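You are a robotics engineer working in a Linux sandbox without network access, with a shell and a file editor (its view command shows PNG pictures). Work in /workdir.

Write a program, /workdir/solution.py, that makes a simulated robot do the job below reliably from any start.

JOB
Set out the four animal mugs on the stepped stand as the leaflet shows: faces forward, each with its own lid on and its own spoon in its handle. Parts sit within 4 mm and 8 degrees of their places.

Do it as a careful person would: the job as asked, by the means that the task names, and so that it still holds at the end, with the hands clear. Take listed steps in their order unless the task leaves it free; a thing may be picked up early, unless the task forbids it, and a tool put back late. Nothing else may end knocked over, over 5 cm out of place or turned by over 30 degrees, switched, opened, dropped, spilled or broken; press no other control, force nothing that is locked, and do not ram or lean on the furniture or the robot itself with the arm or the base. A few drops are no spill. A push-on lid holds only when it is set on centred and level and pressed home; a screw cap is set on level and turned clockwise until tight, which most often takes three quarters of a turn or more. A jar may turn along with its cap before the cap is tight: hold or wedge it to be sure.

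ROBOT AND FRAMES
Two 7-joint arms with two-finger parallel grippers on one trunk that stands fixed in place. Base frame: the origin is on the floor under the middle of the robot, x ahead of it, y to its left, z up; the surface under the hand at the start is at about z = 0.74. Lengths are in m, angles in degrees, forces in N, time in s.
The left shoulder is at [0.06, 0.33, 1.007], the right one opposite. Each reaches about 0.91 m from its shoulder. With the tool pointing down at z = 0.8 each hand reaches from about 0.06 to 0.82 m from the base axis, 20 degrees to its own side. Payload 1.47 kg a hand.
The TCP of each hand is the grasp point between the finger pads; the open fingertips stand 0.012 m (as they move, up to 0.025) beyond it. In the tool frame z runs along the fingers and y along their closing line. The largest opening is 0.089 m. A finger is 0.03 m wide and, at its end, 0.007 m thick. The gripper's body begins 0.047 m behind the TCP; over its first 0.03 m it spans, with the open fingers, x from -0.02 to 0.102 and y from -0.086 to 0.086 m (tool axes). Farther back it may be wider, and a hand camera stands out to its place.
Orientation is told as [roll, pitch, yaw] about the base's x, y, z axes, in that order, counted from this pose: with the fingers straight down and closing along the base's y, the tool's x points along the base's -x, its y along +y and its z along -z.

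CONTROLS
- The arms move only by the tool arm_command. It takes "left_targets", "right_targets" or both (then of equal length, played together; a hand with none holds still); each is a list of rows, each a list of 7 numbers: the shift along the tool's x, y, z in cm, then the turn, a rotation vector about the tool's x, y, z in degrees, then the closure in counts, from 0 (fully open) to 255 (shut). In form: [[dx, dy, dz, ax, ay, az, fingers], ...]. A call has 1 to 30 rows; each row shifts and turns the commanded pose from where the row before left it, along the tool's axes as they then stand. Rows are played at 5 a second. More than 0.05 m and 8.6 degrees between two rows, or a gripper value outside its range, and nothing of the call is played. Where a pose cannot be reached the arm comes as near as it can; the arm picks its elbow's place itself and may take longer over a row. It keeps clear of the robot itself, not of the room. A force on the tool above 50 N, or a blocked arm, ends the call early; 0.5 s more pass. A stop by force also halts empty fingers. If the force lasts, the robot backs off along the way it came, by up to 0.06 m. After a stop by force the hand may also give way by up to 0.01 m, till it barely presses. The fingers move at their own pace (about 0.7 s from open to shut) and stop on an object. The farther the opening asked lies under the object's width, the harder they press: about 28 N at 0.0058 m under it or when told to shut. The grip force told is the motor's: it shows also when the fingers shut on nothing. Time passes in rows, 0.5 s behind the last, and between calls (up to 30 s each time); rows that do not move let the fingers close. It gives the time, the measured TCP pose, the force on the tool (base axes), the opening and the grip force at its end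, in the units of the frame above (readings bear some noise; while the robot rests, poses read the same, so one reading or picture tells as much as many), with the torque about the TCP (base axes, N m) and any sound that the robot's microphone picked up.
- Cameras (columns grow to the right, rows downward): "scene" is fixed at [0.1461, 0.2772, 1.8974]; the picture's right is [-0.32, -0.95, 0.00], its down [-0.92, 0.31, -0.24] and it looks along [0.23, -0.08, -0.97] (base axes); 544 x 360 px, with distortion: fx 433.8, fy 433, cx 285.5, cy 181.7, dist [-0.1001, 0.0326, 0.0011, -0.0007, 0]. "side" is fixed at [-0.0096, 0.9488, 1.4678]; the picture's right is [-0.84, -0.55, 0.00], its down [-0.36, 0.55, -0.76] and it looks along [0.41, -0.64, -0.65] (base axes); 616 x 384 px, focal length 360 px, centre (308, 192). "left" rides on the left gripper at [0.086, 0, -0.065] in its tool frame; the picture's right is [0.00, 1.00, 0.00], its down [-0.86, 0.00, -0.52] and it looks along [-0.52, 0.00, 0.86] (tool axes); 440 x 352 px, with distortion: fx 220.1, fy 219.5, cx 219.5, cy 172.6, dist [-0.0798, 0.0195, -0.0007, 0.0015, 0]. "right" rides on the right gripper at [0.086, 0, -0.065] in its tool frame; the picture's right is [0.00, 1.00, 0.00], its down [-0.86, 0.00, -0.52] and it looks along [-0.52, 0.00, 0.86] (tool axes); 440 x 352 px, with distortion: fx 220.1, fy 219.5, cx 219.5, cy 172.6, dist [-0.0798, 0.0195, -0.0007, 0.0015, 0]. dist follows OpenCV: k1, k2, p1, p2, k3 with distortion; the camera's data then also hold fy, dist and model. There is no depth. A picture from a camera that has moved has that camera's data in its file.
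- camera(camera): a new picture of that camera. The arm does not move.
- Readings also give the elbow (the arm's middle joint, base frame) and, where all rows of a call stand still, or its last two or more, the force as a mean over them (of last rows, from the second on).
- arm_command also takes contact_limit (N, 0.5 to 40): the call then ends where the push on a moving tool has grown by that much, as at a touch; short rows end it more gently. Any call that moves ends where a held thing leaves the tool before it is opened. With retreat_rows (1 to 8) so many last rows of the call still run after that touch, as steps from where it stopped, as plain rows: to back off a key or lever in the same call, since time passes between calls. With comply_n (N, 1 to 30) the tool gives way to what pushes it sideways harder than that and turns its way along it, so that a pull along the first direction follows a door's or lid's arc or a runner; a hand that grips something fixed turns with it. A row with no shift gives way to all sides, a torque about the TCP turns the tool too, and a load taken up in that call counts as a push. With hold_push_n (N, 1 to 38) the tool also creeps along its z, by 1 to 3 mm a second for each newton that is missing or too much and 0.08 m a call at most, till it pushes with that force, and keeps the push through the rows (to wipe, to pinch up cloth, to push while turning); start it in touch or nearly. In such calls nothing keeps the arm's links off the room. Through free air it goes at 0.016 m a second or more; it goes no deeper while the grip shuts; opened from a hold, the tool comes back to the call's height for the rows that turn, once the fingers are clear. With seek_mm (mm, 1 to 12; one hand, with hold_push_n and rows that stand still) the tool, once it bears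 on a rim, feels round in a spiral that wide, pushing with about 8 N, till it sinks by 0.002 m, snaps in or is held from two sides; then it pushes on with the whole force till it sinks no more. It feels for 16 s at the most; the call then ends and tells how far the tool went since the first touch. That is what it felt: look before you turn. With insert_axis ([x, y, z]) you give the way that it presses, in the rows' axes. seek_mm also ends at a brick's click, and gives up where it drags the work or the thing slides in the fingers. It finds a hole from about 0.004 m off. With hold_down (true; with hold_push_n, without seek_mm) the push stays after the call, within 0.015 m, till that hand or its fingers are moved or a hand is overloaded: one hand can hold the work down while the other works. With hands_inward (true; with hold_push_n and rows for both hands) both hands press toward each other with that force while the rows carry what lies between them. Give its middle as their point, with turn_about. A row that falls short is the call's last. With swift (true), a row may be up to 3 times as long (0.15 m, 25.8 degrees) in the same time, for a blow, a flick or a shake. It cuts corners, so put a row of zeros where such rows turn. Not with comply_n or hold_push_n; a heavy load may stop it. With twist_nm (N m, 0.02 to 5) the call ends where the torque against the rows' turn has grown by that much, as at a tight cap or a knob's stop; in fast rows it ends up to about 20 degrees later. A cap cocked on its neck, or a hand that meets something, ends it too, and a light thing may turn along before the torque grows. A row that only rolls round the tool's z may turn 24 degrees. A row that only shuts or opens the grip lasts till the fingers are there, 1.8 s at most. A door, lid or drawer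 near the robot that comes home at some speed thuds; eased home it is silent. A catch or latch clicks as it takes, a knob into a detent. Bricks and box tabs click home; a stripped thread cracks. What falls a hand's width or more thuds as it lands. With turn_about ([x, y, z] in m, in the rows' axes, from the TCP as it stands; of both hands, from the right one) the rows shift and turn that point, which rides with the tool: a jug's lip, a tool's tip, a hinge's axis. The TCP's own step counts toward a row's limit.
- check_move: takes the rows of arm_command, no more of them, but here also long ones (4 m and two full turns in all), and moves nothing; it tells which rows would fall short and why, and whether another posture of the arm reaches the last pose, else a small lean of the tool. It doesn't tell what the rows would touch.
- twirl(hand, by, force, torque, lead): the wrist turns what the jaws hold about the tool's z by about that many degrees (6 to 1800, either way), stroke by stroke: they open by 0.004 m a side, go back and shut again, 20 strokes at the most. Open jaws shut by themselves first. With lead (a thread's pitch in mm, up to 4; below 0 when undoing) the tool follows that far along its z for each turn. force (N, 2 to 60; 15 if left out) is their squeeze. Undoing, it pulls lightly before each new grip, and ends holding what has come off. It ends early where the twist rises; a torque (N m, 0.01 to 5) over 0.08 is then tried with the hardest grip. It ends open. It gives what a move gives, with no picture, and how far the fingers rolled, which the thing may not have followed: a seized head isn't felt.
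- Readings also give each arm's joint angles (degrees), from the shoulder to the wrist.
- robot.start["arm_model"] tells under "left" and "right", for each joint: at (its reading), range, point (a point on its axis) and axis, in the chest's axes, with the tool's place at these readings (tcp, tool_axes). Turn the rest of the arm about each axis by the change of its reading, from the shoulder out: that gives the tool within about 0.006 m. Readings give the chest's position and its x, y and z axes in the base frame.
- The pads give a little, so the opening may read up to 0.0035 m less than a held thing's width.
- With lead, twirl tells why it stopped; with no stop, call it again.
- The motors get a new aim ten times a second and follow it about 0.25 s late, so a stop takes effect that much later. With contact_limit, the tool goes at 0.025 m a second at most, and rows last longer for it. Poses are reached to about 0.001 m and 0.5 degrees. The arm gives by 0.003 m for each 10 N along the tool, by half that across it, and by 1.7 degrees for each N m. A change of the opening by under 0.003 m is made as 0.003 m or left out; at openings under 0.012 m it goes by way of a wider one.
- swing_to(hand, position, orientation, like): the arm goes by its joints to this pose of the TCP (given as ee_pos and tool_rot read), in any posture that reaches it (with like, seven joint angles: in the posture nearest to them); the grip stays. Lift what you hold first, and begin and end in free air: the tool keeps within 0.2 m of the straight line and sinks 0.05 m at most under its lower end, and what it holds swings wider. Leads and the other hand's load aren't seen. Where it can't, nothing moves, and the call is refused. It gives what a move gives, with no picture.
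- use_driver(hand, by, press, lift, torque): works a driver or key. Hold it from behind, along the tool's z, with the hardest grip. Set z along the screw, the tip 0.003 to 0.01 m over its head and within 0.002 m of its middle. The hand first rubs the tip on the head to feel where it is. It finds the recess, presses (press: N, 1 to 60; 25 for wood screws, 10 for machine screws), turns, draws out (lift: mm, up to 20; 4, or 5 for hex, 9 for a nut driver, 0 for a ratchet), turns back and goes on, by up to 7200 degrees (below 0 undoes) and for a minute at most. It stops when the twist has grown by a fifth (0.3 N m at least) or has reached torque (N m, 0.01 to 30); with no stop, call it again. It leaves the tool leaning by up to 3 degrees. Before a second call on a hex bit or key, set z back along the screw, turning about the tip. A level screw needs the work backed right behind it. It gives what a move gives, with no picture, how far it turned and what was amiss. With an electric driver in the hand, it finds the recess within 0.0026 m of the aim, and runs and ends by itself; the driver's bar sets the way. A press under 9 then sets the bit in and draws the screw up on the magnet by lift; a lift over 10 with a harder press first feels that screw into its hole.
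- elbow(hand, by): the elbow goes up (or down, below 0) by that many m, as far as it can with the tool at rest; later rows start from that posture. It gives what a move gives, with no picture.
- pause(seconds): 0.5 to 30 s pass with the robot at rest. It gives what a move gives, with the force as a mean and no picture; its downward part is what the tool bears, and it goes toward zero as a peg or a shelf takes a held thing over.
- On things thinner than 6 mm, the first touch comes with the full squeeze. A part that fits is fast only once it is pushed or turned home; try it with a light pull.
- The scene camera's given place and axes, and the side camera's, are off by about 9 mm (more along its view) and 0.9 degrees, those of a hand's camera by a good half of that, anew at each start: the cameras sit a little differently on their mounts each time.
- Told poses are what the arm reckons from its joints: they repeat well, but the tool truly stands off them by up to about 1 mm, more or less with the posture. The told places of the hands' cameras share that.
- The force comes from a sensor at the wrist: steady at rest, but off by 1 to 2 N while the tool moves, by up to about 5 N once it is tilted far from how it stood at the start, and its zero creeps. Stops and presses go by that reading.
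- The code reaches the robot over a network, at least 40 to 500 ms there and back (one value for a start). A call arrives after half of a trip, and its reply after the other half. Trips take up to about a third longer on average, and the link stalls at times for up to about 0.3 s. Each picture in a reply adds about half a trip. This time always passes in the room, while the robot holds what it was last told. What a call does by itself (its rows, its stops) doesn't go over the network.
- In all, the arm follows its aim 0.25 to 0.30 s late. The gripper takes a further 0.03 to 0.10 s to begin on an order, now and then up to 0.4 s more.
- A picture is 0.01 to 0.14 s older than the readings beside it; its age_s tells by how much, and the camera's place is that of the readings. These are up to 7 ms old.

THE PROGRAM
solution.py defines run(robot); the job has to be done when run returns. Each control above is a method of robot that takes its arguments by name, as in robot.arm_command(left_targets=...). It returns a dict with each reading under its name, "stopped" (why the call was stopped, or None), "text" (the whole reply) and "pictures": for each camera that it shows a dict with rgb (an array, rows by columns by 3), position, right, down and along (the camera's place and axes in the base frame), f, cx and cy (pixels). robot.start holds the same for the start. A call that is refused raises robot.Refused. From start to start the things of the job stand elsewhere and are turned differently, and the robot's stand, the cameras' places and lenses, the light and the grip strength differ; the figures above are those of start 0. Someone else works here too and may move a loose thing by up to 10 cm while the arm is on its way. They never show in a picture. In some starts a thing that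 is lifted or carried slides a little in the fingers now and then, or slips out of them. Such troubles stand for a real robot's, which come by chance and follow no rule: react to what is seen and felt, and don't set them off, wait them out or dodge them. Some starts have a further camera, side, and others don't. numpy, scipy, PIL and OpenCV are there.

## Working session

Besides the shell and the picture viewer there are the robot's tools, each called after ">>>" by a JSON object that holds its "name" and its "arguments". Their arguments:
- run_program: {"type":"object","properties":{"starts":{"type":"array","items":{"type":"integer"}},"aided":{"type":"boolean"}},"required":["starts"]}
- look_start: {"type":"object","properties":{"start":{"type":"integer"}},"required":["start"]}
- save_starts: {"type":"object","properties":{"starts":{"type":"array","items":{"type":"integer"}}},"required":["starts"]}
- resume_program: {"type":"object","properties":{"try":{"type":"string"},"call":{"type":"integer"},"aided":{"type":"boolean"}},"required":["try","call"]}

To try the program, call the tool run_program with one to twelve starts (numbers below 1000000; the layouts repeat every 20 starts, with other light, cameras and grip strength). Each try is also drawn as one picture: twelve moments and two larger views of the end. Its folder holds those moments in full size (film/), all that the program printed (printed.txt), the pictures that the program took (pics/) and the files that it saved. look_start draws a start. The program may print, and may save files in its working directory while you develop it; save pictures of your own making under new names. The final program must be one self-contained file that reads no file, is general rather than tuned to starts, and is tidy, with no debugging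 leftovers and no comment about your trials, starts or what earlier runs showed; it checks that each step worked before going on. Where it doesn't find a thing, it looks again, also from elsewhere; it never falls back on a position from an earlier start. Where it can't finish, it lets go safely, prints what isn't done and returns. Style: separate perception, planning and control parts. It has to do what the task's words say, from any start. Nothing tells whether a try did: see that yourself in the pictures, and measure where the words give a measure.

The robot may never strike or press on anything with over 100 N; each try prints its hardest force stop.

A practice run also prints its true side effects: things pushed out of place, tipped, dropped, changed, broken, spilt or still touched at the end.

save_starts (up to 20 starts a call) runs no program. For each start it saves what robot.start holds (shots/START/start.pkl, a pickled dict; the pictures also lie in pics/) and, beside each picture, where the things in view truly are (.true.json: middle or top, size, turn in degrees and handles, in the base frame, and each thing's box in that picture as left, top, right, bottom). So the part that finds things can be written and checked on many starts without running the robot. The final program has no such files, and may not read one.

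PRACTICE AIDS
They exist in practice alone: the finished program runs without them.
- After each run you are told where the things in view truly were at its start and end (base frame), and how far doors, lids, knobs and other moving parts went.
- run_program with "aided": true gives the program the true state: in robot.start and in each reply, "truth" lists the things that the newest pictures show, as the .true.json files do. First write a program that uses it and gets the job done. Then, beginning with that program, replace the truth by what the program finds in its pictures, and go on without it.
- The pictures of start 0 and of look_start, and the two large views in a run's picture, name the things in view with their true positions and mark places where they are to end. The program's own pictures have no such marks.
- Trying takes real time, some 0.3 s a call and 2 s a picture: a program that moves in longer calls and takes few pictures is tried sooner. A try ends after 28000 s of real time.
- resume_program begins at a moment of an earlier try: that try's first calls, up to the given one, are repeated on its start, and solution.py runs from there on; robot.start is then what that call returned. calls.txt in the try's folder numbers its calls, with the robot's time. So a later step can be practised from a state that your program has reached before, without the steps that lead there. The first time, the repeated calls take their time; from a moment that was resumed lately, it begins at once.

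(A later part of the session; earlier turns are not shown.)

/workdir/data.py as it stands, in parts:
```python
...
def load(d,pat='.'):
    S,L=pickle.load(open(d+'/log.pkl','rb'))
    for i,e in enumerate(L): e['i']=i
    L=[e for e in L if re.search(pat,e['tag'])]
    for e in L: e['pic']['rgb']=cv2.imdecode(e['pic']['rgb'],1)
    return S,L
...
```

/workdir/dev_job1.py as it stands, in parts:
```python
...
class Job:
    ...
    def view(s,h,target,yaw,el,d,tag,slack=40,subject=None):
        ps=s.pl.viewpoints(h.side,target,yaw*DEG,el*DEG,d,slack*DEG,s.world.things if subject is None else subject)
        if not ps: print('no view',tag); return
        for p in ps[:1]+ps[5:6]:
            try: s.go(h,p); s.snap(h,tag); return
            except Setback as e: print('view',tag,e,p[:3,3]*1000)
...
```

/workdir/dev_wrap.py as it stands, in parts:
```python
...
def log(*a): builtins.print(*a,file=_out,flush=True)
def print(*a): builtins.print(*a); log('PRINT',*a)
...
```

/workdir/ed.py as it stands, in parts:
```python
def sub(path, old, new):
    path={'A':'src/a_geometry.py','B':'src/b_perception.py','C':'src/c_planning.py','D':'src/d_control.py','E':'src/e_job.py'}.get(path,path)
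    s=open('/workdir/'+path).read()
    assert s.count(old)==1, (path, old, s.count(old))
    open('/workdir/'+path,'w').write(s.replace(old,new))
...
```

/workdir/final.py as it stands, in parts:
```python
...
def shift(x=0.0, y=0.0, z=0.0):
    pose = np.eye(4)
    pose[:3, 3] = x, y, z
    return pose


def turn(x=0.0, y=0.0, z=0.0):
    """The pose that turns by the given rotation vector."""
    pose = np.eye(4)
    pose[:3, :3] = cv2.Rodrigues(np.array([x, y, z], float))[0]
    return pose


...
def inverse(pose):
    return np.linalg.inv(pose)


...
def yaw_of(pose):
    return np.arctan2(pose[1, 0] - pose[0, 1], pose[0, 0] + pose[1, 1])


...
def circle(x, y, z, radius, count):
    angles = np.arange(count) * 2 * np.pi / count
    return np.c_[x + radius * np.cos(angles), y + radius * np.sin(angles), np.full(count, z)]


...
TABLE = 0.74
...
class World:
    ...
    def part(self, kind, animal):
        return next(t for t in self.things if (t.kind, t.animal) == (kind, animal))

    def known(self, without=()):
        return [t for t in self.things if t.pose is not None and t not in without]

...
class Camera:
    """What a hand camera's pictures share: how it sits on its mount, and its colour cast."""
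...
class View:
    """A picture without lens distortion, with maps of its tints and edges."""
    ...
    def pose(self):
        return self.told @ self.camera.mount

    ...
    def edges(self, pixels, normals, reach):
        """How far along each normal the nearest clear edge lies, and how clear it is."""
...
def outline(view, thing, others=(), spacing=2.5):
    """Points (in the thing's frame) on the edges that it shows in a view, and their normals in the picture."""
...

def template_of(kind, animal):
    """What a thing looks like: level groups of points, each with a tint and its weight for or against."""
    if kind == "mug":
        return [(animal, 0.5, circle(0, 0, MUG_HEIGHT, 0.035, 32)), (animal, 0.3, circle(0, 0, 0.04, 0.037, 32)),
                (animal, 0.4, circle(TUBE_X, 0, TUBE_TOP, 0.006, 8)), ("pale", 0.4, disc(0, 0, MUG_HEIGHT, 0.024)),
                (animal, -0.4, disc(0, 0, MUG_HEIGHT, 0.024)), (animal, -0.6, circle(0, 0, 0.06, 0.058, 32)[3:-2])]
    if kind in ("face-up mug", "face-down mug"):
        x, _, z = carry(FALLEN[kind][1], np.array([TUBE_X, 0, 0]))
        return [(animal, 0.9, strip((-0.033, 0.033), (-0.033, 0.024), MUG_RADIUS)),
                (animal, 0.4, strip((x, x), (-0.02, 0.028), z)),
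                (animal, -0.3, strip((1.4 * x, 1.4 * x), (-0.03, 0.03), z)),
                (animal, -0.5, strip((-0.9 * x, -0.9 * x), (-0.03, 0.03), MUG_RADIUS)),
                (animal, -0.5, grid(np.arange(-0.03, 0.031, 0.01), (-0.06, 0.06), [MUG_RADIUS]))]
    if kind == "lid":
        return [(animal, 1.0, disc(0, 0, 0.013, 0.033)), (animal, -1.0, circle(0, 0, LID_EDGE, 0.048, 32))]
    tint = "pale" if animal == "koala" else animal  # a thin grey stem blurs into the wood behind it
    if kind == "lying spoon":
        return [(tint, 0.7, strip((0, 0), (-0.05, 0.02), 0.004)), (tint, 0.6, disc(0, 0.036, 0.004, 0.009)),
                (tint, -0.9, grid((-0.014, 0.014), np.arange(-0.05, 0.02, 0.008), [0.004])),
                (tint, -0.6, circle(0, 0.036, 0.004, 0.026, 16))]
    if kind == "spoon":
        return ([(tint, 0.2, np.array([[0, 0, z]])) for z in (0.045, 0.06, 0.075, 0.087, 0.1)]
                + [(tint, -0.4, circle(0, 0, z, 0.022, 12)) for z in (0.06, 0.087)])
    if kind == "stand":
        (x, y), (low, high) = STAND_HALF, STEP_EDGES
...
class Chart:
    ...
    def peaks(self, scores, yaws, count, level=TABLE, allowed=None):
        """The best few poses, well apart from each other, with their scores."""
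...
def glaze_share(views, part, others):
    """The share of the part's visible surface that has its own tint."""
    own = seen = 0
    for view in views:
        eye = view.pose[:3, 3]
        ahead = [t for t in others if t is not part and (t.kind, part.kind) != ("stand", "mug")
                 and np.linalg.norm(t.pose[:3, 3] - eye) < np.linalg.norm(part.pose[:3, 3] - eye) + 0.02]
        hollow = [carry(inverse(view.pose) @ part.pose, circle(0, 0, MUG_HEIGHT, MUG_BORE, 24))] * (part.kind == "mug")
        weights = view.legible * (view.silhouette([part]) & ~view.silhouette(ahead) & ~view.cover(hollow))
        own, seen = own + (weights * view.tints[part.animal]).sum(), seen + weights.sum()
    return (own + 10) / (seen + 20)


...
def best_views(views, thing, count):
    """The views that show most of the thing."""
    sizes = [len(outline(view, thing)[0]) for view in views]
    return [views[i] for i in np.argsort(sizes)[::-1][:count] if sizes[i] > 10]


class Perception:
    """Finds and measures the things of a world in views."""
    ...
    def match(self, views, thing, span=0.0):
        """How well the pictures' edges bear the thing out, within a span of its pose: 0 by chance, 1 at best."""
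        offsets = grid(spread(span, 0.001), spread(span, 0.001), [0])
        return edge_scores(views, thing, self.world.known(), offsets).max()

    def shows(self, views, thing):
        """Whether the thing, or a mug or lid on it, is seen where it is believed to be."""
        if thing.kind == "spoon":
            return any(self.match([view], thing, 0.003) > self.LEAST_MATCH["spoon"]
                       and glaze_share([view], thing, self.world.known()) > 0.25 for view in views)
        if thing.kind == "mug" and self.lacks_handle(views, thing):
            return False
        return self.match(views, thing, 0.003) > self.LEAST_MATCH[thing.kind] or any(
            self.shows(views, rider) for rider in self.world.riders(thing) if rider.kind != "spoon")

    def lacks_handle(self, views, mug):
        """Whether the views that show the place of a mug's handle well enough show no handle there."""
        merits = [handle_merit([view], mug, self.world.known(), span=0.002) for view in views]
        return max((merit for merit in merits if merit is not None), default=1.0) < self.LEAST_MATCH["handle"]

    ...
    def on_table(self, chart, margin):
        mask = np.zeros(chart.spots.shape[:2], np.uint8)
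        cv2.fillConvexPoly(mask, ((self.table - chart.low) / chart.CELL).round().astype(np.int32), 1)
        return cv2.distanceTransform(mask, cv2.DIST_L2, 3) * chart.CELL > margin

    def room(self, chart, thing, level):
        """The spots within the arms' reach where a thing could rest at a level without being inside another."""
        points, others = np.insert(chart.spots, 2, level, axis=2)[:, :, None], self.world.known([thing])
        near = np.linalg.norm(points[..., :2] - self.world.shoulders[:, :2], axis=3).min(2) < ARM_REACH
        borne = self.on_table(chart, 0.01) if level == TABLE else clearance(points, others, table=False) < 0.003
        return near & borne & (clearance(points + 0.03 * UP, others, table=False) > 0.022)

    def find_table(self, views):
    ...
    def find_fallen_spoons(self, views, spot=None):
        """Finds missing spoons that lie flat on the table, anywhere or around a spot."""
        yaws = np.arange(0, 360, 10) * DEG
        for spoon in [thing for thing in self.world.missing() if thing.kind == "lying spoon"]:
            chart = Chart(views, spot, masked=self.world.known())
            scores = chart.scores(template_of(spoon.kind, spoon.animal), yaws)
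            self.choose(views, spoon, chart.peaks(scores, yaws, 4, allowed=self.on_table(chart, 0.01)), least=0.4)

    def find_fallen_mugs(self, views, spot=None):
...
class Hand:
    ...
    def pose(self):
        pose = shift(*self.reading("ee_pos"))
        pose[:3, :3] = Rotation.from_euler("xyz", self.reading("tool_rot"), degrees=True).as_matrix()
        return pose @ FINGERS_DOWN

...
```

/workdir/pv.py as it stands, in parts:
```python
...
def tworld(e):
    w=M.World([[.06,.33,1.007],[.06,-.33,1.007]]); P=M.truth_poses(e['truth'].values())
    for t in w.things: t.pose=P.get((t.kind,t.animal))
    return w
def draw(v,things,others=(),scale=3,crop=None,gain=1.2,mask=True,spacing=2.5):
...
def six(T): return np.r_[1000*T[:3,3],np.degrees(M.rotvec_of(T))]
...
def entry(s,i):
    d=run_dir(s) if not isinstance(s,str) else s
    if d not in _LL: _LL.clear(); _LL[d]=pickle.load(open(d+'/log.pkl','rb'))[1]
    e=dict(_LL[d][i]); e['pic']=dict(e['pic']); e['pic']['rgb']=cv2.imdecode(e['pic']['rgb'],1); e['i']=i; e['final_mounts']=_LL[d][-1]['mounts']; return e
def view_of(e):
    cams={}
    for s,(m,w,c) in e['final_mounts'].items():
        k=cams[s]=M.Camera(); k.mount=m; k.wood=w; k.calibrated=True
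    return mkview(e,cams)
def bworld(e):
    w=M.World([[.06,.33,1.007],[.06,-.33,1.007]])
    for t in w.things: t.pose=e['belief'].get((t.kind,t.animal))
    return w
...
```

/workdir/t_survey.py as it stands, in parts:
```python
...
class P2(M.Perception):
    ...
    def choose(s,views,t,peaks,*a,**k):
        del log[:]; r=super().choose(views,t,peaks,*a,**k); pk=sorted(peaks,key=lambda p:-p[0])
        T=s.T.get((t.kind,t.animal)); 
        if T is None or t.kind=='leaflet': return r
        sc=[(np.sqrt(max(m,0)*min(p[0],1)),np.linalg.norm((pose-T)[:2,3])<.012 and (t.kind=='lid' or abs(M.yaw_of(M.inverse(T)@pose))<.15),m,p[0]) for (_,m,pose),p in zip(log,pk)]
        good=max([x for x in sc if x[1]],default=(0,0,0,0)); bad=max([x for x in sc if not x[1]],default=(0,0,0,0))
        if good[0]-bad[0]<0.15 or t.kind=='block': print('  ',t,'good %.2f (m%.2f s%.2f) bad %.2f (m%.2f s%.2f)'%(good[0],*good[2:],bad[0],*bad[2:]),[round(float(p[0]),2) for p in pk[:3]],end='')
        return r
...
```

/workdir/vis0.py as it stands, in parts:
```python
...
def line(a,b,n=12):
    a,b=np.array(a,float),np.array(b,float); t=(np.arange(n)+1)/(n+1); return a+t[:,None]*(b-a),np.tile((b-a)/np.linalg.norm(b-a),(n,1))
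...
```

View /workdir/v/x.png

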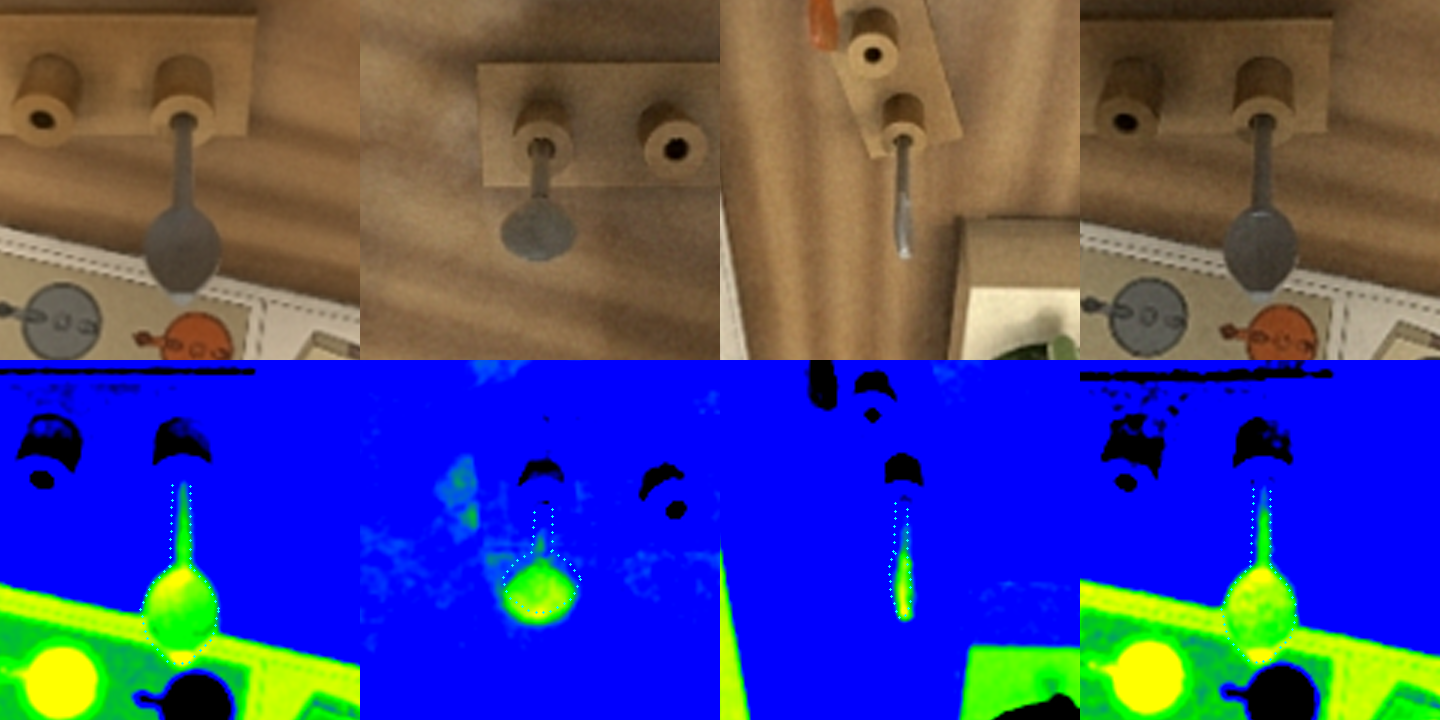

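```bash
cd /workdir && export OMP_NUM_THREADS=1 OPENBLAS_NUM_THREADS=1 && ls -d runs/*/ | while read d; do [ -f $d/log.pkl ] && echo $d; done | wc -l; df -h /workdir | tail -1; cat > t_sp.py <<'E'
from pv import *
import sys
def share(view,part,others,tint):
    keep=view.tints[part.animal]; view.tints[part.animal]=view.tints[tint]; r=M.glaze_share([view],part,others); view.tints[part.animal]=keep; return r
rows=[]
for d in sorted(sum([glob.glob('runs/'+p+'*') for p in sys.argv[2:]],[])):
    if not os.path.exists(d+'/log.pkl'): continue
    L=pickle.load(open(d+'/log.pkl','rb'))[1]
    for i,e0 in enumerate(L):
        tag=e0['tag']
        if not ('study_spoon' in tag or 'review' in tag or 'find_again' in tag or tag=='survey'): continue
        e=entry(d,i); v=view_of(e); tw=tworld(e); w=bworld(e)
        if w.block.pose is None: continue
        P=M.Perception(w)
        # seats: sockets and handles of believed mugs
        seats=[('sock',w.block.pose@M.shift(x,0,M.SOCKET_FLOOR)@M.turn(x=M.SPOON_LEAN)) for x in M.SOCKETS]+[('hand',m.pose@M.shift(M.TUBE_X,0,M.SPOON_SEAT)) for m in w.parts if m.kind=='mug' and m.pose is not None]
        for where,seat in seats:
            occ=[t for t in tw.parts if t.kind=='spoon' and t.pose is not None and np.linalg.norm((t.pose-seat)[:3,3])<0.008]
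            for an in M.ANIMALS:
                t=w.part('spoon',an); keep={s:s.pose for s in w.parts if s.kind=='spoon'}
                for s in keep:
                    if s.pose is not None and np.linalg.norm((s.pose-seat)[:3,3])<0.01: s.pose=None
                t.pose=seat
                if an=='koala' or (occ and occ[0].animal==an):
                    n=len(M.outline(v,t,w.known())[0])
                    if n>15:
                        rows.append((d,i,tag,where,an,occ[0].animal if occ else 'empty',n,P.match([v],t,0.003),M.glaze_share([v],t,w.known()),share(v,t,w.known(),'pale') if an=='koala' else 0))
                for s,p in keep.items(): s.pose=p
pickle.dump(rows,open(sys.argv[1],'wb')); print(len(rows))
E
(time python t_sp.py sp1.pkl 027 028 > o1.txt 2>&1 &  python t_sp.py sp2.pkl 029 031 026 > o2.txt 2>&1; wait); cat o1.txt o2.txt
```

```text
136
/dev/vda        252G  8.9G   73G  11% /
3252
1657
real	0m42.901s
user	0m41.804s
sys	0m0.946s
```

```bash
cd /workdir && export OMP_NUM_THREADS=1 OPENBLAS_NUM_THREADS=1 && cat > t_x.py <<'E'
import pickle,numpy as np,cv2
rows=pickle.load(open('sp1.pkl','rb'))+pickle.load(open('sp2.pkl','rb'))
ims=[]
for sel,title in ((lambda r:'study' in r[2] or 'find_again' in r[2],'close'),(lambda r:'review' in r[2],'review')):
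  row=[]
  for col,name in ((8,'koala'),(9,'pale')):
    im=np.full((460,560,3),255,np.uint8)
    for k in range(0,11):
        cv2.line(im,(40+50*k,0),(40+50*k,420),(220,220,220)); cv2.line(im,(40,420-40*k),(560,420-40*k),(220,220,220))
    for r in rows:
        if r[4]=='koala' and sel(r):
            c=(0,160,0) if r[5]=='koala' else (0,0,255) if r[5]=='empty' else (255,0,0)
            p=(int(40+500*r[col]),int(420-400*(r[7]+.2)))
            if r[3]=='sock': cv2.circle(im,p,3,c,-1)
            else: cv2.circle(im,p,3,c,1)
    cv2.putText(im,title+' '+name+' (x share 0..1, y match -.2...8)',(40,450),0,.5,(0,0,0)); row.append(im)
  ims.append(np.hstack(row))
cv2.imwrite('v/x.png',np.vstack(ims))
for an in ('frog','bunny','fox'):
    for tag in ('study','review'):
        a=np.array([r[7:9] for r in rows if r[4]==an and tag in r[2]]); print(an,tag,len(a),np.percentile(a,[0,2,10,50],axis=0).T.round(2).tolist())
E
python t_x.py
```

```text
frog study 208 [[0.26, 0.29, 0.35, 0.48], [0.65, 0.78, 0.85, 0.9]]
frog review 41 [[0.32, 0.34, 0.37, 0.42], [0.66, 0.67, 0.81, 0.84]]
bunny study 191 [[0.16, 0.18, 0.23, 0.3], [0.52, 0.74, 0.83, 0.91]]
bunny review 80 [[0.18, 0.19, 0.25, 0.35], [0.81, 0.82, 0.84, 0.89]]
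fox study 254 [[0.29, 0.36, 0.42, 0.54], [0.31, 0.44, 0.58, 0.8]]
fox review 77 [[0.24, 0.25, 0.27, 0.32], [0.31, 0.34, 0.4, 0.56]]
```

View /workdir/v/x.png

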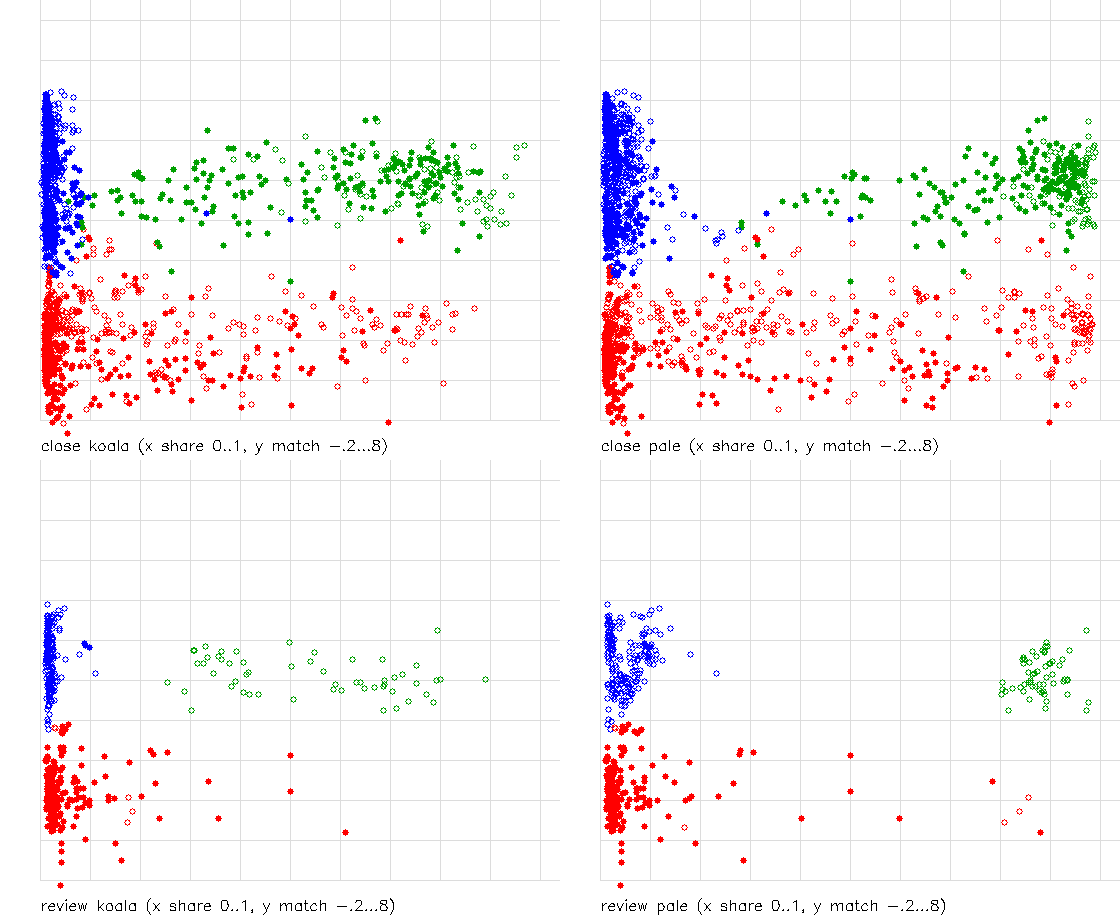

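```bash
cd /workdir && export OMP_NUM_THREADS=1 OPENBLAS_NUM_THREADS=1 && cat >> pv.py <<'E'
import json
def raw_views(d,ref,lo,hi,opening=None):
    """views of an unaided run's pictures, with the mounts of the dev entry ref"""
    cams={}
    for s,(m,w,c) in ref['final_mounts'].items():
        k=cams[s]=M.Camera(); k.mount=m; k.wood=w; k.calibrated=True
    out=[]
    for f in sorted(glob.glob(d+'/pics/*.png'),key=lambda f:int(os.path.basename(f).split('_')[0])):
        n,side=os.path.basename(f)[:-4].split('_')
        if side in cams and lo<=int(n)<=hi:
            pic=json.load(open(f[:-4]+'.json')); pic['rgb']=cv2.imread(f)[:,:,::-1].copy()
            told=M.shift(*pic['position']); told[:3,:3]=np.array([pic['right'],pic['down'],pic['along']]).T
            v=M.View(cams[side],pic,told@M.inverse(M.CAMERA_ON_TOOL),opening or M.WIDE_OPEN); v.n=int(n); v.side=side; out.append(v)
    return out
E
cat > t_x.py <<'E'
from pv import *
ref=entry(4290,80)
V=raw_views('runs/030_start4290',ref,400,1040)
def axis(v): 
    p=v.pose; s=(0.78-p[2,3])/p[2,2]; return (p[:3,3]+s*p[:3,2])[:2].round(2).tolist(),round(float(s),2)
print([(v.n,*axis(v)) for v in V])
E
python t_x.py
```

```text
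[(401, [0.69, 0.11], 0.36), (404, [0.74, -0.08], 0.26), (412, [0.76, -0.24], 0.31), (415, [0.73, -0.13], 0.18), (423, [0.6, -0.09], 0.5), (427, [0.61, 0.05], 0.34), (431, [0.61, -0.06], 0.46), (437, [0.71, 0.25], 0.36), (441, [0.73, -0.03], 0.26), (449, [0.7, -0.04], 0.25), (454, [0.71, -0.03], 0.35), (458, [0.7, -0.03], 0.35), (462, [0.89, -0.12], 0.35), (467, [0.46, -0.08], 0.54), (470, [0.42, -0.09], 0.53), (473, [0.56, -0.22], 0.52), (476, [0.51, 0.02], 0.52), (483, [0.46, 0.32], 0.53), (489, [0.47, 0.59], 0.53), (493, [0.55, 0.64], 0.52), (496, [0.55, 0.4], 0.52), (499, [0.5, 0.15], 0.52), (502, [0.42, -0.05], 0.5), (510, [0.88, -0.12], 0.35), (514, [0.46, -0.08], 0.54), (518, [0.42, -0.09], 0.53), (521, [0.56, -0.22], 0.52), (524, [0.51, 0.02], 0.52), (531, [0.46, 0.32], 0.53), (536, [0.47, 0.59], 0.53), (540, [0.55, 0.64], 0.52), (543, [0.55, 0.4], 0.52), (547, [0.5, 0.15], 0.52), (550, [0.42, -0.05], 0.5), (558, [0.87, -0.12], 0.35), (562, [0.46, -0.08], 0.54), (565, [0.42, -0.09], 0.53), (568, [0.56, -0.22], 0.52), (571, [0.51, 0.02], 0.52), (579, [0.46, 0.32], 0.53), (584, [0.47, 0.59], 0.53), (588, [0.55, 0.64], 0.52), (591, [0.55, 0.4], 0.52), (594, [0.5, 0.15], 0.52), (597, [0.42, -0.05], 0.5), (600, [0.73, -0.03], 0.26), (608, [0.7, -0.04], 0.26), (613, [0.71, -0.03], 0.35), (617, [0.7, -0.03], 0.35), (621, [0.88, -0.12], 0.35), (625, [0.46, -0.08], 0.54), (628, [0.42, -0.09], 0.53), (631, [0.56, -0.22], 0.52), (634, [0.51, 0.02], 0.52), (642, [0.46, 0.32], 0.53), (647, [0.47, 0.59], 0.53), (651, [0.55, 0.64], 0.52), (654, [0.55, 0.4], 0.52), (657, [0.5, 0.15], 0.52), (660, [0.42, -0.05], 0.5), (667, [0.76, -0.13], 0.26), (673, [0.71, -0.08], 0.25), (676, [0.73, -0.13], 0.17), (683, [0.5, 0.35], 0.32), (687, [0.5, 0.27], 0.21), (691, [0.5, 0.33], 0.3), (696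, [0.55, 0.25], 0.31), (699, [0.59, 0.2], 0.36), (707, [0.52, 0.21], 0.36), (715, [0.88, -0.12], 0.35), (719, [0.47, -0.08], 0.54), (722, [0.42, -0.09], 0.53), (725, [0.56, -0.22], 0.52), (728, [0.51, 0.02], 0.52), (735, [0.46, 0.32], 0.53), (741, [0.47, 0.59], 0.53), (745, [0.55, 0.64], 0.52), (748, [0.55, 0.4], 0.52), (751, [0.5, 0.15], 0.52), (754, [0.42, -0.05], 0.5), (757, [0.73, -0.03], 0.26), (764, [0.7, -0.04], 0.25), (769, [0.71, -0.03], 0.35), (773, [0.7, -0.03], 0.35), (778, [0.88, -0.12], 0.35), (782, [0.46, -0.08], 0.54), (785, [0.42, -0.09], 0.53), (788, [0.56, -0.22], 0.52), (791, [0.51, 0.02], 0.52), (798, [0.46, 0.32], 0.53), (803, [0.47, 0.59], 0.53), (807, [0.55, 0.64], 0.52), (810, [0.55, 0.4], 0.52), (813, [0.5, 0.15], 0.52), (816, [0.42, -0.05], 0.5), (825, [0.88, -0.12], 0.35), (829, [0.46, -0.08], 0.54), (832, [0.42, -0.09], 0.53), (835, [0.56, -0.22], 0.52), (838, [0.51, 0.02], 0.52), (845, [0.46, 0.32], 0.53), (850, [0.47, 0.59], 0.53), (854, [0.55, 0.64], 0.52), (857, [0.55, 0.4], 0.52), (860, [0.5, 0.15], 0.52), (863, [0.42, -0.05], 0.5), (872, [0.88, -0.11], 0.35), (876, [0.47, -0.08], 0.54), (879, [0.42, -0.09], 0.53), (882, [0.56, -0.22], 0.52), (885, [0.51, 0.02], 0.52), (892, [0.46, 0.32], 0.53), (897, [0.47, 0.6], 0.53), (901, [0.55, 0.64], 0.52), (904, [0.55, 0.4], 0.52), (907, [0.5, 0.15], 0.52), (910, [0.42, -0.05], 0.5), (914, [0.73, -0.03], 0.26), (921, [0.7, -0.04], 0.25), (926, [0.71, -0.03], 0.35), (930, [0.7, -0.03], 0.35), (934, [0.59, 0.2], 0.36), (941, [0.52, 0.21], 0.36), (948, [0.81, -0.14], 0.24), (954, [0.69, -0.11], 0.16), (958, [0.74, -0.11], 0.17), (962, [0.82, -0.14], 0.24), (967, [0.69, -0.11], 0.16), (971, [0.74, -0.11], 0.17), (975, [0.82, -0.14], 0.24), (980, [0.69, -0.11], 0.16), (984, [0.74, -0.11], 0.17), (988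, [0.83, -0.14], 0.24), (994, [0.7, -0.11], 0.16), (998, [0.74, -0.11], 0.17), (1002, [0.84, -0.13], 0.25), (1007, [0.69, -0.11], 0.16), (1011, [0.74, -0.11], 0.17), (1015, [0.84, -0.14], 0.24), (1020, [0.69, -0.11], 0.16), (1024, [0.74, -0.11], 0.17), (1028, [0.59, 0.2], 0.36), (1035, [0.52, 0.21], 0.36)]
```

```bash
cd /workdir && export OMP_NUM_THREADS=1 OPENBLAS_NUM_THREADS=1 && cat > t_x.py <<'E'
from pv import *
ref=entry(4290,80)
d='runs/030_start4290'
w=bworld(ref); P=M.Perception(w)
S=[view_of(entry(4290,i)) for i in range(10)]; P.find_table(S); print(P.table, w.leaflet.pose[:3,3], M.yaw_of(w.leaflet.pose)/M.DEG)
ims=[]
for lo,hi,spot in ((441,449,np.array([.708,-.037])),(441,458,np.array([.708,-.037])),(441,502,None),(600,617,np.array([.708,-.037])),(914,930,np.array([.708,-.037]))):
    V=raw_views(d,ref,lo,hi)
    w.part('spoon','koala').pose=None; t=w.part('lying spoon','koala'); t.pose=None
    P.find_fallen_spoons(V,spot)
    print(lo,hi,t.pose is not None and (six(t.pose).round(),P.match(M.best_views(V,t,5),t)))
    if t.pose is not None: ims.append(draw(M.best_views(V,t,1)[0],[t],w.known(),crop=(t.pose[:3,3],70),scale=3,mask=False))
V=raw_views(d,ref,948,958)
ims+= [cv2.resize(draw(v,[],scale=1,mask=False),(516,420)) for v in V[:2]]
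cv2.imwrite('v/x.png',np.hstack(ims[-4:]))
E
python t_x.py
```

```text
[[ 0.39 -0.39]
 [ 1.1  -0.39]
 [ 1.1   0.84]
 [ 0.39  0.84]] [0.83 0.09 0.74] -92.50807406622319
441 449 (array([ 886., -153.,  740.,    0.,   -0., -116.]), np.float64(0.29783520522962487))
441 458 (array([ 881., -116.,  740.,    0.,   -0.,  -83.]), np.float64(0.2775286883970171))
441 502 (array([1081.,  419.,  740.,    0.,   -0.,  173.]), np.float64(0.46365973672173033))
600 617 (array([ 884., -116.,  740.,    0.,   -0.,  -83.]), np.float64(0.2877764456959398))
914 930 (array([ 876., -114.,  740.,   -0.,    0.,  -86.]), np.float64(0.29074474128862804))
```

View /workdir/v/x.png

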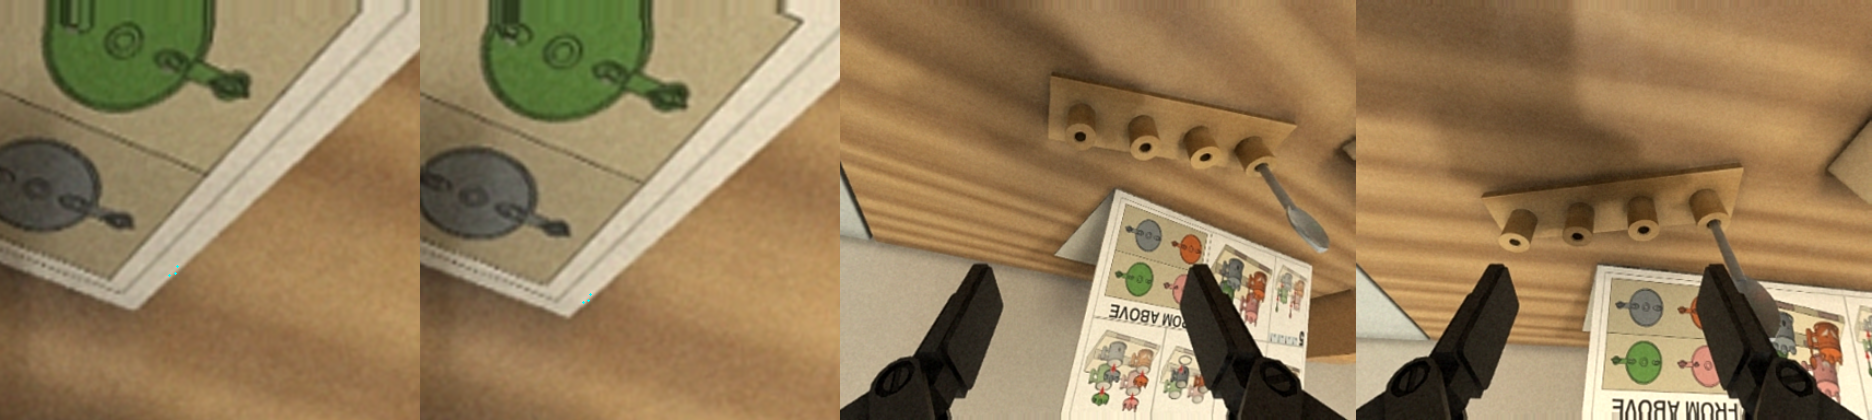

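```bash
cd /workdir && cat t_drop.py dev_drop.py dev_tip.py ed.py; grep -l "choose .* lying spoon" runs/*/dev.txt | tr '\n' ' '
```

```text
import re,glob
tot=0
for d in sorted(glob.glob('runs/01[1349]*')+glob.glob('runs/02[234]*')):
    try: L=open(d+'/dev.txt').read().split('\n')
    except Exception: continue
    tot+=1
    for i,l in enumerate(L):
        if 'FIND_AGAIN' in l:
            # was it held just before?
            ctx=[x for x in L[max(0,i-40):i] if 'SETBACK' in x or 'STOP' in x]
            print(d[5:],re.sub(r'\s+',' ',l)[:130],'|',re.sub(r'\s+',' ',ctx[-1])[:70] if ctx else '')
print(tot)

# dev test: spoons are let fall once on their way, so that the recovery of a lying spoon is exercised
_dropped=set(); _sd=Handler.set_down
def _sd2(self,hand,part,goal):
    if part.kind=='spoon' and part not in _dropped and part.animal in ('frog','koala','fox'):
        _dropped.add(part)
        way={'frog':(-0.07,0),'koala':(-0.11,0.03),'fox':(-0.04,-0.02)}[part.animal]
        with contextlib.suppress(Setback):
            hand.slide(shift(z=0.01)@hand.aim)
            hand.slide(shift(*way)@hand.aim)
        log('DROP',part,_at())
        hand.set_opening(0.05); hand.settle(); hand.settle(); hand.set_opening(0)
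    return _sd(self,hand,part,goal)
Handler.set_down=_sd2

# dev test: mugs are let fall on their side once, so that the recovery of a lying mug is exercised
_dropped=set(); _sd=Handler.set_down
def _sd2(self,hand,part,goal):
    if part.kind=='mug' and part not in _dropped:
        _dropped.add(part)
        pose=hand.pose@self.grip; arm=self.planner.arms[hand.side]; opts=[]
        spots=self.planner.free_spots(part); others=self.world.known([part])
        room=clearance(spots[:,None]+circle(0,0,.03,.05,12),others,table=False)-0.1*np.linalg.norm(spots-pose[:3,3],axis=1)
        for spot in spots[np.argsort(-room)[:8]]:
            for yaw in range(0,360,30):
                for lean in (58,-58):
                    flat=upright(*spot,yaw*DEG)@inverse(self.grip); axis=flat[:3,1]*lean*DEG; c=spot+0.036*UP
                    tool=shift(*(c+0.022*UP))@turn(*axis)@shift(*-c)@flat
                    if arm.solve(np.array([tool,shift(z=.1)@tool]))[1].all():
                        g=min(clearance(carry(tool,hand_points(WIDE_OPEN)),others),0.03)
                        opts.append((g+0.002*np.random.rand(),tool))
            if opts and max(o[0] for o in opts)>0.03: break
        if opts and max(o[0] for o in opts)>0.015:
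            tool=max(opts,key=lambda o:o[0])[1]; part.pose=pose
            self.rig.fly(hand,tool,part)
            log('TIP',part,_at())
            hand.set_opening(WIDE_OPEN); hand.settle(); hand.settle()
            hand.slide(hand.aim@shift(z=-0.03)); hand.slide(shift(z=0.07)@hand.aim); hand.set_opening(0)
            raise Setback('tipped')
    return _sd(self,hand,part,goal)
Handler.set_down=_sd2
Job.run=lambda self: (self.scout.survey(),[self.set_out(p,NEAT) for _ in range(2) for p in self.world.parts[:4]])
def sub(path, old, new):
    path={'A':'src/a_geometry.py','B':'src/b_perception.py','C':'src/c_planning.py','D':'src/d_control.py','E':'src/e_job.py'}.get(path,path)
    s=open('/workdir/'+path).read()
    assert s.count(old)==1, (path, old, s.count(old))
    open('/workdir/'+path,'w').write(s.replace(old,new))
def between(path,a,b):
    path={'A':'src/a_geometry.py','B':'src/b_perception.py','C':'src/c_planning.py','D':'src/d_control.py','E':'src/e_job.py'}.get(path,path)
    s=open('/workdir/'+path).read(); i=s.index(a); return s[i:s.index(b,i+1)] if b else s[i:]
runs/020_start212/dev.txt runs/020_start213/dev.txt runs/021_start212/dev.txt runs/021_start213/dev.txt runs/031_start4290/dev.txt 
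```

```bash
cd /workdir && export OMP_NUM_THREADS=1 OPENBLAS_NUM_THREADS=1 && cat > t_x.py <<'E'
from pv import *
def share(view,part,others,tint):
    keep=view.tints[part.animal]; view.tints[part.animal]=view.tints[tint]; r=M.glaze_share([view],part,others); view.tints[part.animal]=keep; return r
for d in ['runs/021_start212','runs/021_start213','runs/020_start213']:
    L=pickle.load(open(d+'/log.pkl','rb'))[1]
    for an in ('frog','koala','fox'):
        idx=[i for i,e in enumerate(L) if e['belief'].get(('lying spoon',an)) is not None]
        if not idx: continue
        pose=L[idx[min(2,len(idx)-1)]]['belief'][('lying spoon',an)]; out=[]
        for i in range(idx[0]-3,idx[0]+4):
            e=entry(d,i); v=view_of(e); w=bworld(e); w.part('spoon',an).pose=None; t=w.part('lying spoon',an); t.pose=pose; P=M.Perception(w)
            out.append((e['tag'].split('/')[-1].split(':')[-1][:6],len(M.outline(v,t,w.known())[0]),round(float(P.match([v],t,.003)),2),round(float(share(v,t,w.known(),'pale' if an=='koala' else an)),2)))
        print(d[5:],an,out)
E
python t_x.py; python t_drop.py | grep -i "lid" | cut -c1-170; for r in 025 026 027 028 029; do grep -h "FIND_AGAIN.*lid" runs/$r*/dev.txt | cut -c1-120; done
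```

```text
021_start212 frog [('reach_', 120, -0.01, 0.01), ('find_a', 65, 0.5, 0.94), ('find_a', 19, 0.26, 0.92), ('', 82, 0.47, 0.89), ('', 82, 0.54, 0.94), ('', 85, 0.56, 0.98), ('', 34, 0.44, 0.7)]
021_start212 koala [('reach_', 97, 0.02, 0.17), ('find_a', 44, 0.45, 0.94), ('find_a', 60, 0.54, 0.95), ('', 89, 0.6, 0.91), ('', 59, 0.51, 0.85), ('', 128, 0.62, 0.92), ('', 76, 0.51, 0.81)]
021_start212 fox [('overlo', 38, 0.36, 0.16), ('overlo', 22, 0.29, 0.12), ('overlo', 40, 0.31, 0.32), ('', 83, 0.5, 0.43), ('', 81, 0.55, 0.81), ('', 116, 0.62, 0.85), ('', 53, 0.41, 0.2)]
021_start213 frog [('reach_', 0, 0.0, 0.5), ('find_a', 87, 0.17, 0.01), ('find_a', 62, 0.42, 0.02), ('', 80, 0.27, 0.01), ('', 82, 0.29, 0.01), ('', 0, 0.0, 0.5), ('', 6, 0.09, 0.19)]
021_start213 koala [('reach_', 113, 0.09, 0.01), ('find_a', 63, 0.33, 0.71), ('find_a', 55, 0.34, 0.72), ('', 94, 0.32, 0.78), ('', 87, 0.31, 0.66), ('', 129, 0.34, 0.68), ('', 51, 0.27, 0.81)]
021_start213 fox [('overlo', 1, 0.03, 0.36), ('overlo', 40, 0.15, 0.26), ('overlo', 42, 0.16, 0.27), ('', 88, 0.05, 0.27), ('', 86, 0.07, 0.36), ('find_a', 59, 0.19, 0.3), ('find_a', 55, 0.07, 0.31)]
020_start213 frog [('watch', 70, 0.07, 0.01), ('find_a', 51, 0.43, 0.83), ('find_a', 55, 0.42, 0.88), ('', 89, 0.49, 0.97), ('', 53, 0.36, 0.5), ('', 45, 0.37, 0.72), ('', 113, 0.55, 0.95)]
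020_start213 koala [('reach_', 140, 0.04, 0.0), ('find_a', 50, 0.52, 0.96), ('find_a', 75, 0.64, 0.98), ('', 84, 0.62, 0.97), ('', 100, 0.65, 0.96), ('', 77, 0.59, 0.97), ('', 56, 0.53, 0.97)]
020_start213 fox [('reach_', 87, 0.01, 0.01), ('find_a', 52, 0.53, 0.41), ('find_a', 74, 0.54, 0.41), ('', 84, 0.52, 0.75), ('', 81, 0.45, 0.5), ('', 111, 0.52, 0.71), ('', 65, 0.52, 0.42)]
013_start203  n483 p118 FIND_AGAIN bunny lid d[ -1.6 3.9 -0. 0. -0. 100.3] err[ -4.1 -0.3 -66.4 -154.6] |  SETBACK move n465 p112: the bunny mug is not where it was
013_start210  n270 p64 FIND_AGAIN fox lid d[-77.3 13.2 -0. 0. -0. -4.7] err[ 1.2 -0.8 0. 179.3] |  SETBACK study n264 p62: the fox lid is not where it was
013_start210  n511 p116 FIND_AGAIN frog lid d[ -1.8 7.9 -0. -0. 0. -12.8] err[ 5. -6.8 -66.4 -167.9] |  SETBACK move n499 p112: no way to bring the frog mug to its place
013_start211  n307 p71 FIND_AGAIN fox lid d[ -0.7 -0.7 -29.8 -0.2 0.3 -179.8] err[ -0. 0.3 -0. -179.3] |  SETBACK move n298 p69: the fox lid is not where it was
014_start216  n167 p41 FIND_AGAIN frog lid d[89.4 24.2 -0. -0. 0. -5.7] err[ -0.3 0.1 0. 179.6] |  SETBACK study n161 p39: the frog lid is not where it was
019_start302  n257 p57 FIND_AGAIN koala lid d[ -1.3 23.8 -0. -0. 0. -176.9] err[ 0.4 0.2 -0. -179.7] |  SETBACK move n250 p55: the koala lid is not where it was
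019_start309  n191 p43 FIND_AGAIN frog lid d[-1. 0.5 -0. -0. -0. -0.9] err[-0.5 -0.7 0. -0.1] |  SETBACK move n183 p41: the frog lid is not where it was
022_start318  n258 p57 FIND_AGAIN koala lid d[13.1 69.8 -0. -0. -0. 1.9] err[-0. 0.1 -0. 0.7] |  SETBACK move n249 p55: the koala lid is not where it was
023_start325  n320 p70 FIND_AGAIN fox lid d[-2.3 -5.7 -0. -0. 0. -3.2] err[ 1.1 0.4 0. -0.4] |  SETBACK move n312 p68: the fox lid is not where it was
023_start330  n211 p47 FIND_AGAIN bunny lid d[-74. -18.2 -0. -0. -0. 1.2] err[ 1.2 -0.5 -0. 179.8] |  SETBACK study n202 p45: the bunny lid is not where it was
024_start336  n502 p106 FIND_AGAIN frog lid d[-5.7 1.8 0. 0. 0. 1.3] err[-0.3 -0.4 0. 1.6] |  SETBACK study n495 p104: the frog lid is not where it was
024_start336  n698 p149 FIND_AGAIN frog mug d[ 9.7 -0.7 -0. -0. -0. -0. ] err[ 0.4 -0.2 0. 0.2] |  SETBACK move n679 p145: the frog lid does not go into its seat
024_start341  n274 p60 FIND_AGAIN koala lid d[ 0.1 -0.4 0. -0. -0. -1.1] err[-0. 0.3 0. -0.2] |  SETBACK move n264 p58: the koala lid is not where it was
024_start350  n186 p43 FIND_AGAIN frog lid d[ -53.5 -8. -0. -0. -0. -177.9] err[ 0.2 0. 0. -179.4] |  SETBACK move n178 p41: the frog lid is not where it was
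  n315 p68 FIND_AGAIN fox lid d[-0.7  3.4 -0.  -0.  -0.  -7.9] err[-0.1  0.3  0.  -0.4]
  n170 p40 FIND_AGAIN frog lid d[ -0.9 -66.2  -0.    0.    0.    3.1] err[  -0.1   -0.5    0.  -179.5]
  n192 p44 FIND_AGAIN frog lid d[-48.4  -6.1  -0.    0.   -0.    1.4] err[  1.6   0.5   0.  179.9]
  n258 p62 FIND_AGAIN frog lid d[  20.2  -70.4    0.     0.     0.  -178.7] err[   0.1    0.    -0.  -179.9]
  n253 p57 FIND_AGAIN koala lid d[  12.5  -89.5   -0.     0.     0.  -178.6] err[   0.4   -0.3    0.  -179.2]
  n253 p57 FIND_AGAIN koala lid d[ 3.   1.   0.   0.   0.  -6.1] err[ 1.4  0.5  0.  -1. ]
  n207 p47 FIND_AGAIN bunny lid d[-43.2  81.4  -0.   -0.   -0.    2. ] err[  -0.7   -1.     0.  -179.5]grep: runs/026*/dev.txt: No such file or directory
```

```bash
cd /workdir && export OMP_NUM_THREADS=1 OPENBLAS_NUM_THREADS=1 && python - <<'E'
from ed import *
sub('B','''def template_of(kind, animal):
    """What a thing looks like: level groups of points, each with a tint and its weight for or against."""
''','''def tint_of(kind, animal):
    """The tint that a part is known by; a thin grey spoon takes on much of the wood's colour."""
    return "pale" if animal == "koala" and kind.endswith("spoon") else animal


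def template_of(kind, animal):
    """What a thing looks like: level groups of points, each with a tint and its weight for or against."""
''')
sub('B','''    tint = "pale" if animal == "koala" else animal  # a thin grey stem blurs into the wood behind it
''','''    tint = tint_of(kind, animal)
''')
sub('B','''        own, seen = own + (weights * view.tints[part.animal]).sum(), seen + weights.sum()
''','''        own, seen = own + (weights * view.tints[tint_of(part.kind, part.animal)]).sum(), seen + weights.sum()
''')
sub('B','''            return any(self.match([view], thing, 0.003) > self.LEAST_MATCH["spoon"]
                       and glaze_share([view], thing, self.world.known()) > 0.25 for view in views)
''','''            return self.shows_spoon(views, thing)
''')
sub('B','''    def lacks_handle(self''','''    def shows_spoon(self, views, spoon):
        """Whether one of the views shows both a spoon's edges and its tint; a pale tint needs clearer edges."""
        least = max(self.LEAST_MATCH[spoon.kind], 0.22 * (tint_of(spoon.kind, spoon.animal) == "pale"))
        return any(self.match([view], spoon, 0.003) > least and glaze_share([view], spoon, self.world.known()) > 0.27
                   for view in views)

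    def lacks_handle(self''')
sub('B','''    def room(self, chart, thing, level):''','''    def room(self, chart, thing, level, gap=0.022):''')
sub('B','''others, table=False) > 0.022)''','''others, table=False) > gap)''')
sub('B','''            self.choose(views, spoon, chart.peaks(scores, yaws, 4, allowed=self.on_table(chart, 0.01)), least=0.4)
''','''            peaks = chart.peaks(scores, yaws, 4, allowed=self.room(chart, spoon, TABLE, 0.004))
            if self.choose(views, spoon, peaks, least=0.4) and not self.shows_spoon(views, spoon):
                spoon.pose = None
''')
E
cat t_survey.py truthworld.py; python - <<'E'
from pv import *
e=entry(4290,40); print(e['truth']['frog lid'])
E
```

```text
from pv import *
import pv
src=open('src/b_perception.py').read()
log=[]
class P2(M.Perception):
    def refine(s,views,t,*a):
        m=super().refine(views,t,*a); log.append((t,m,t.pose)); return m
    def choose(s,views,t,peaks,*a,**k):
        del log[:]; r=super().choose(views,t,peaks,*a,**k); pk=sorted(peaks,key=lambda p:-p[0])
        T=s.T.get((t.kind,t.animal)); 
        if T is None or t.kind=='leaflet': return r
        sc=[(np.sqrt(max(m,0)*min(p[0],1)),np.linalg.norm((pose-T)[:2,3])<.012 and (t.kind=='lid' or abs(M.yaw_of(M.inverse(T)@pose))<.15),m,p[0]) for (_,m,pose),p in zip(log,pk)]
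        good=max([x for x in sc if x[1]],default=(0,0,0,0)); bad=max([x for x in sc if not x[1]],default=(0,0,0,0))
        if good[0]-bad[0]<0.15 or t.kind=='block': print('  ',t,'good %.2f (m%.2f s%.2f) bad %.2f (m%.2f s%.2f)'%(good[0],*good[2:],bad[0],*bad[2:]),[round(float(p[0]),2) for p in pk[:3]],end='')
        return r
for d in sorted(sum([glob.glob('runs/'+p+'*') for p in sys.argv[1:]],[])):
    entry(d,0); L=pv._LL[d]; S=pickle.load(open(d+'/log.pkl','rb'))[0]
    chest=np.array(S['chest position']); w=M.World([M.Arm(S['arm_model'][s],chest).shoulder for s in('left','right')]); P=P2(w)
    idx=[i for i,e in enumerate(L) if e['tag']=='survey/overlook']; P.T=M.truth_poses(L[max(i for i,e in enumerate(L) if e['tag']=='survey')]['truth'].values())
    print(sn(d),end=''); P.find_missing([mkview(entry(d,i),P.cameras) for i in idx])
    print('',[str(t) for t in w.things if t.kind not in M.FALLEN if t.pose is None or (t.kind,t.animal) in P.T and t.kind!='leaflet' and np.linalg.norm((t.pose-P.T[t.kind,t.animal])[:2,3])>.012],flush=True)
# development helpers: truth -> poses
NAMES={'pink china spoon':('spoon','bunny'),'green china spoon':('spoon','frog'),'orange china spoon':('spoon','fox'),'grey china spoon':('spoon','koala'),
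 'stepped mug stand':('stand',None),'spoon block':('block',None),'mug display leaflet':('leaflet',None)}
for _a in ANIMALS:
    for _k in ('mug','lid'): NAMES[f'{_a} {_k}']=(_k,_a)
def truth_pose(t):
    kind=NAMES[t['name']][0]; c=t['centre']; T=upright(c[0],c[1],t['foot_top_z'][0],t['yaw']*DEG)
    if kind=='mug': T=T@shift(x=-0.0175)
    if kind=='leaflet': T=T@shift(y=-0.0965)
    return T
def truth_poses(things): return {NAMES[t['name']]:truth_pose(t) for t in things if t['name'] in NAMES}
{'name': 'frog lid', 'centre': [0.522, -0.013, 0.758], 'size': [0.078, 0.078, 0.037], 'yaw': 179.0, 'tilt': 0, 'foot_top_z': [0.74, 0.777]}
```

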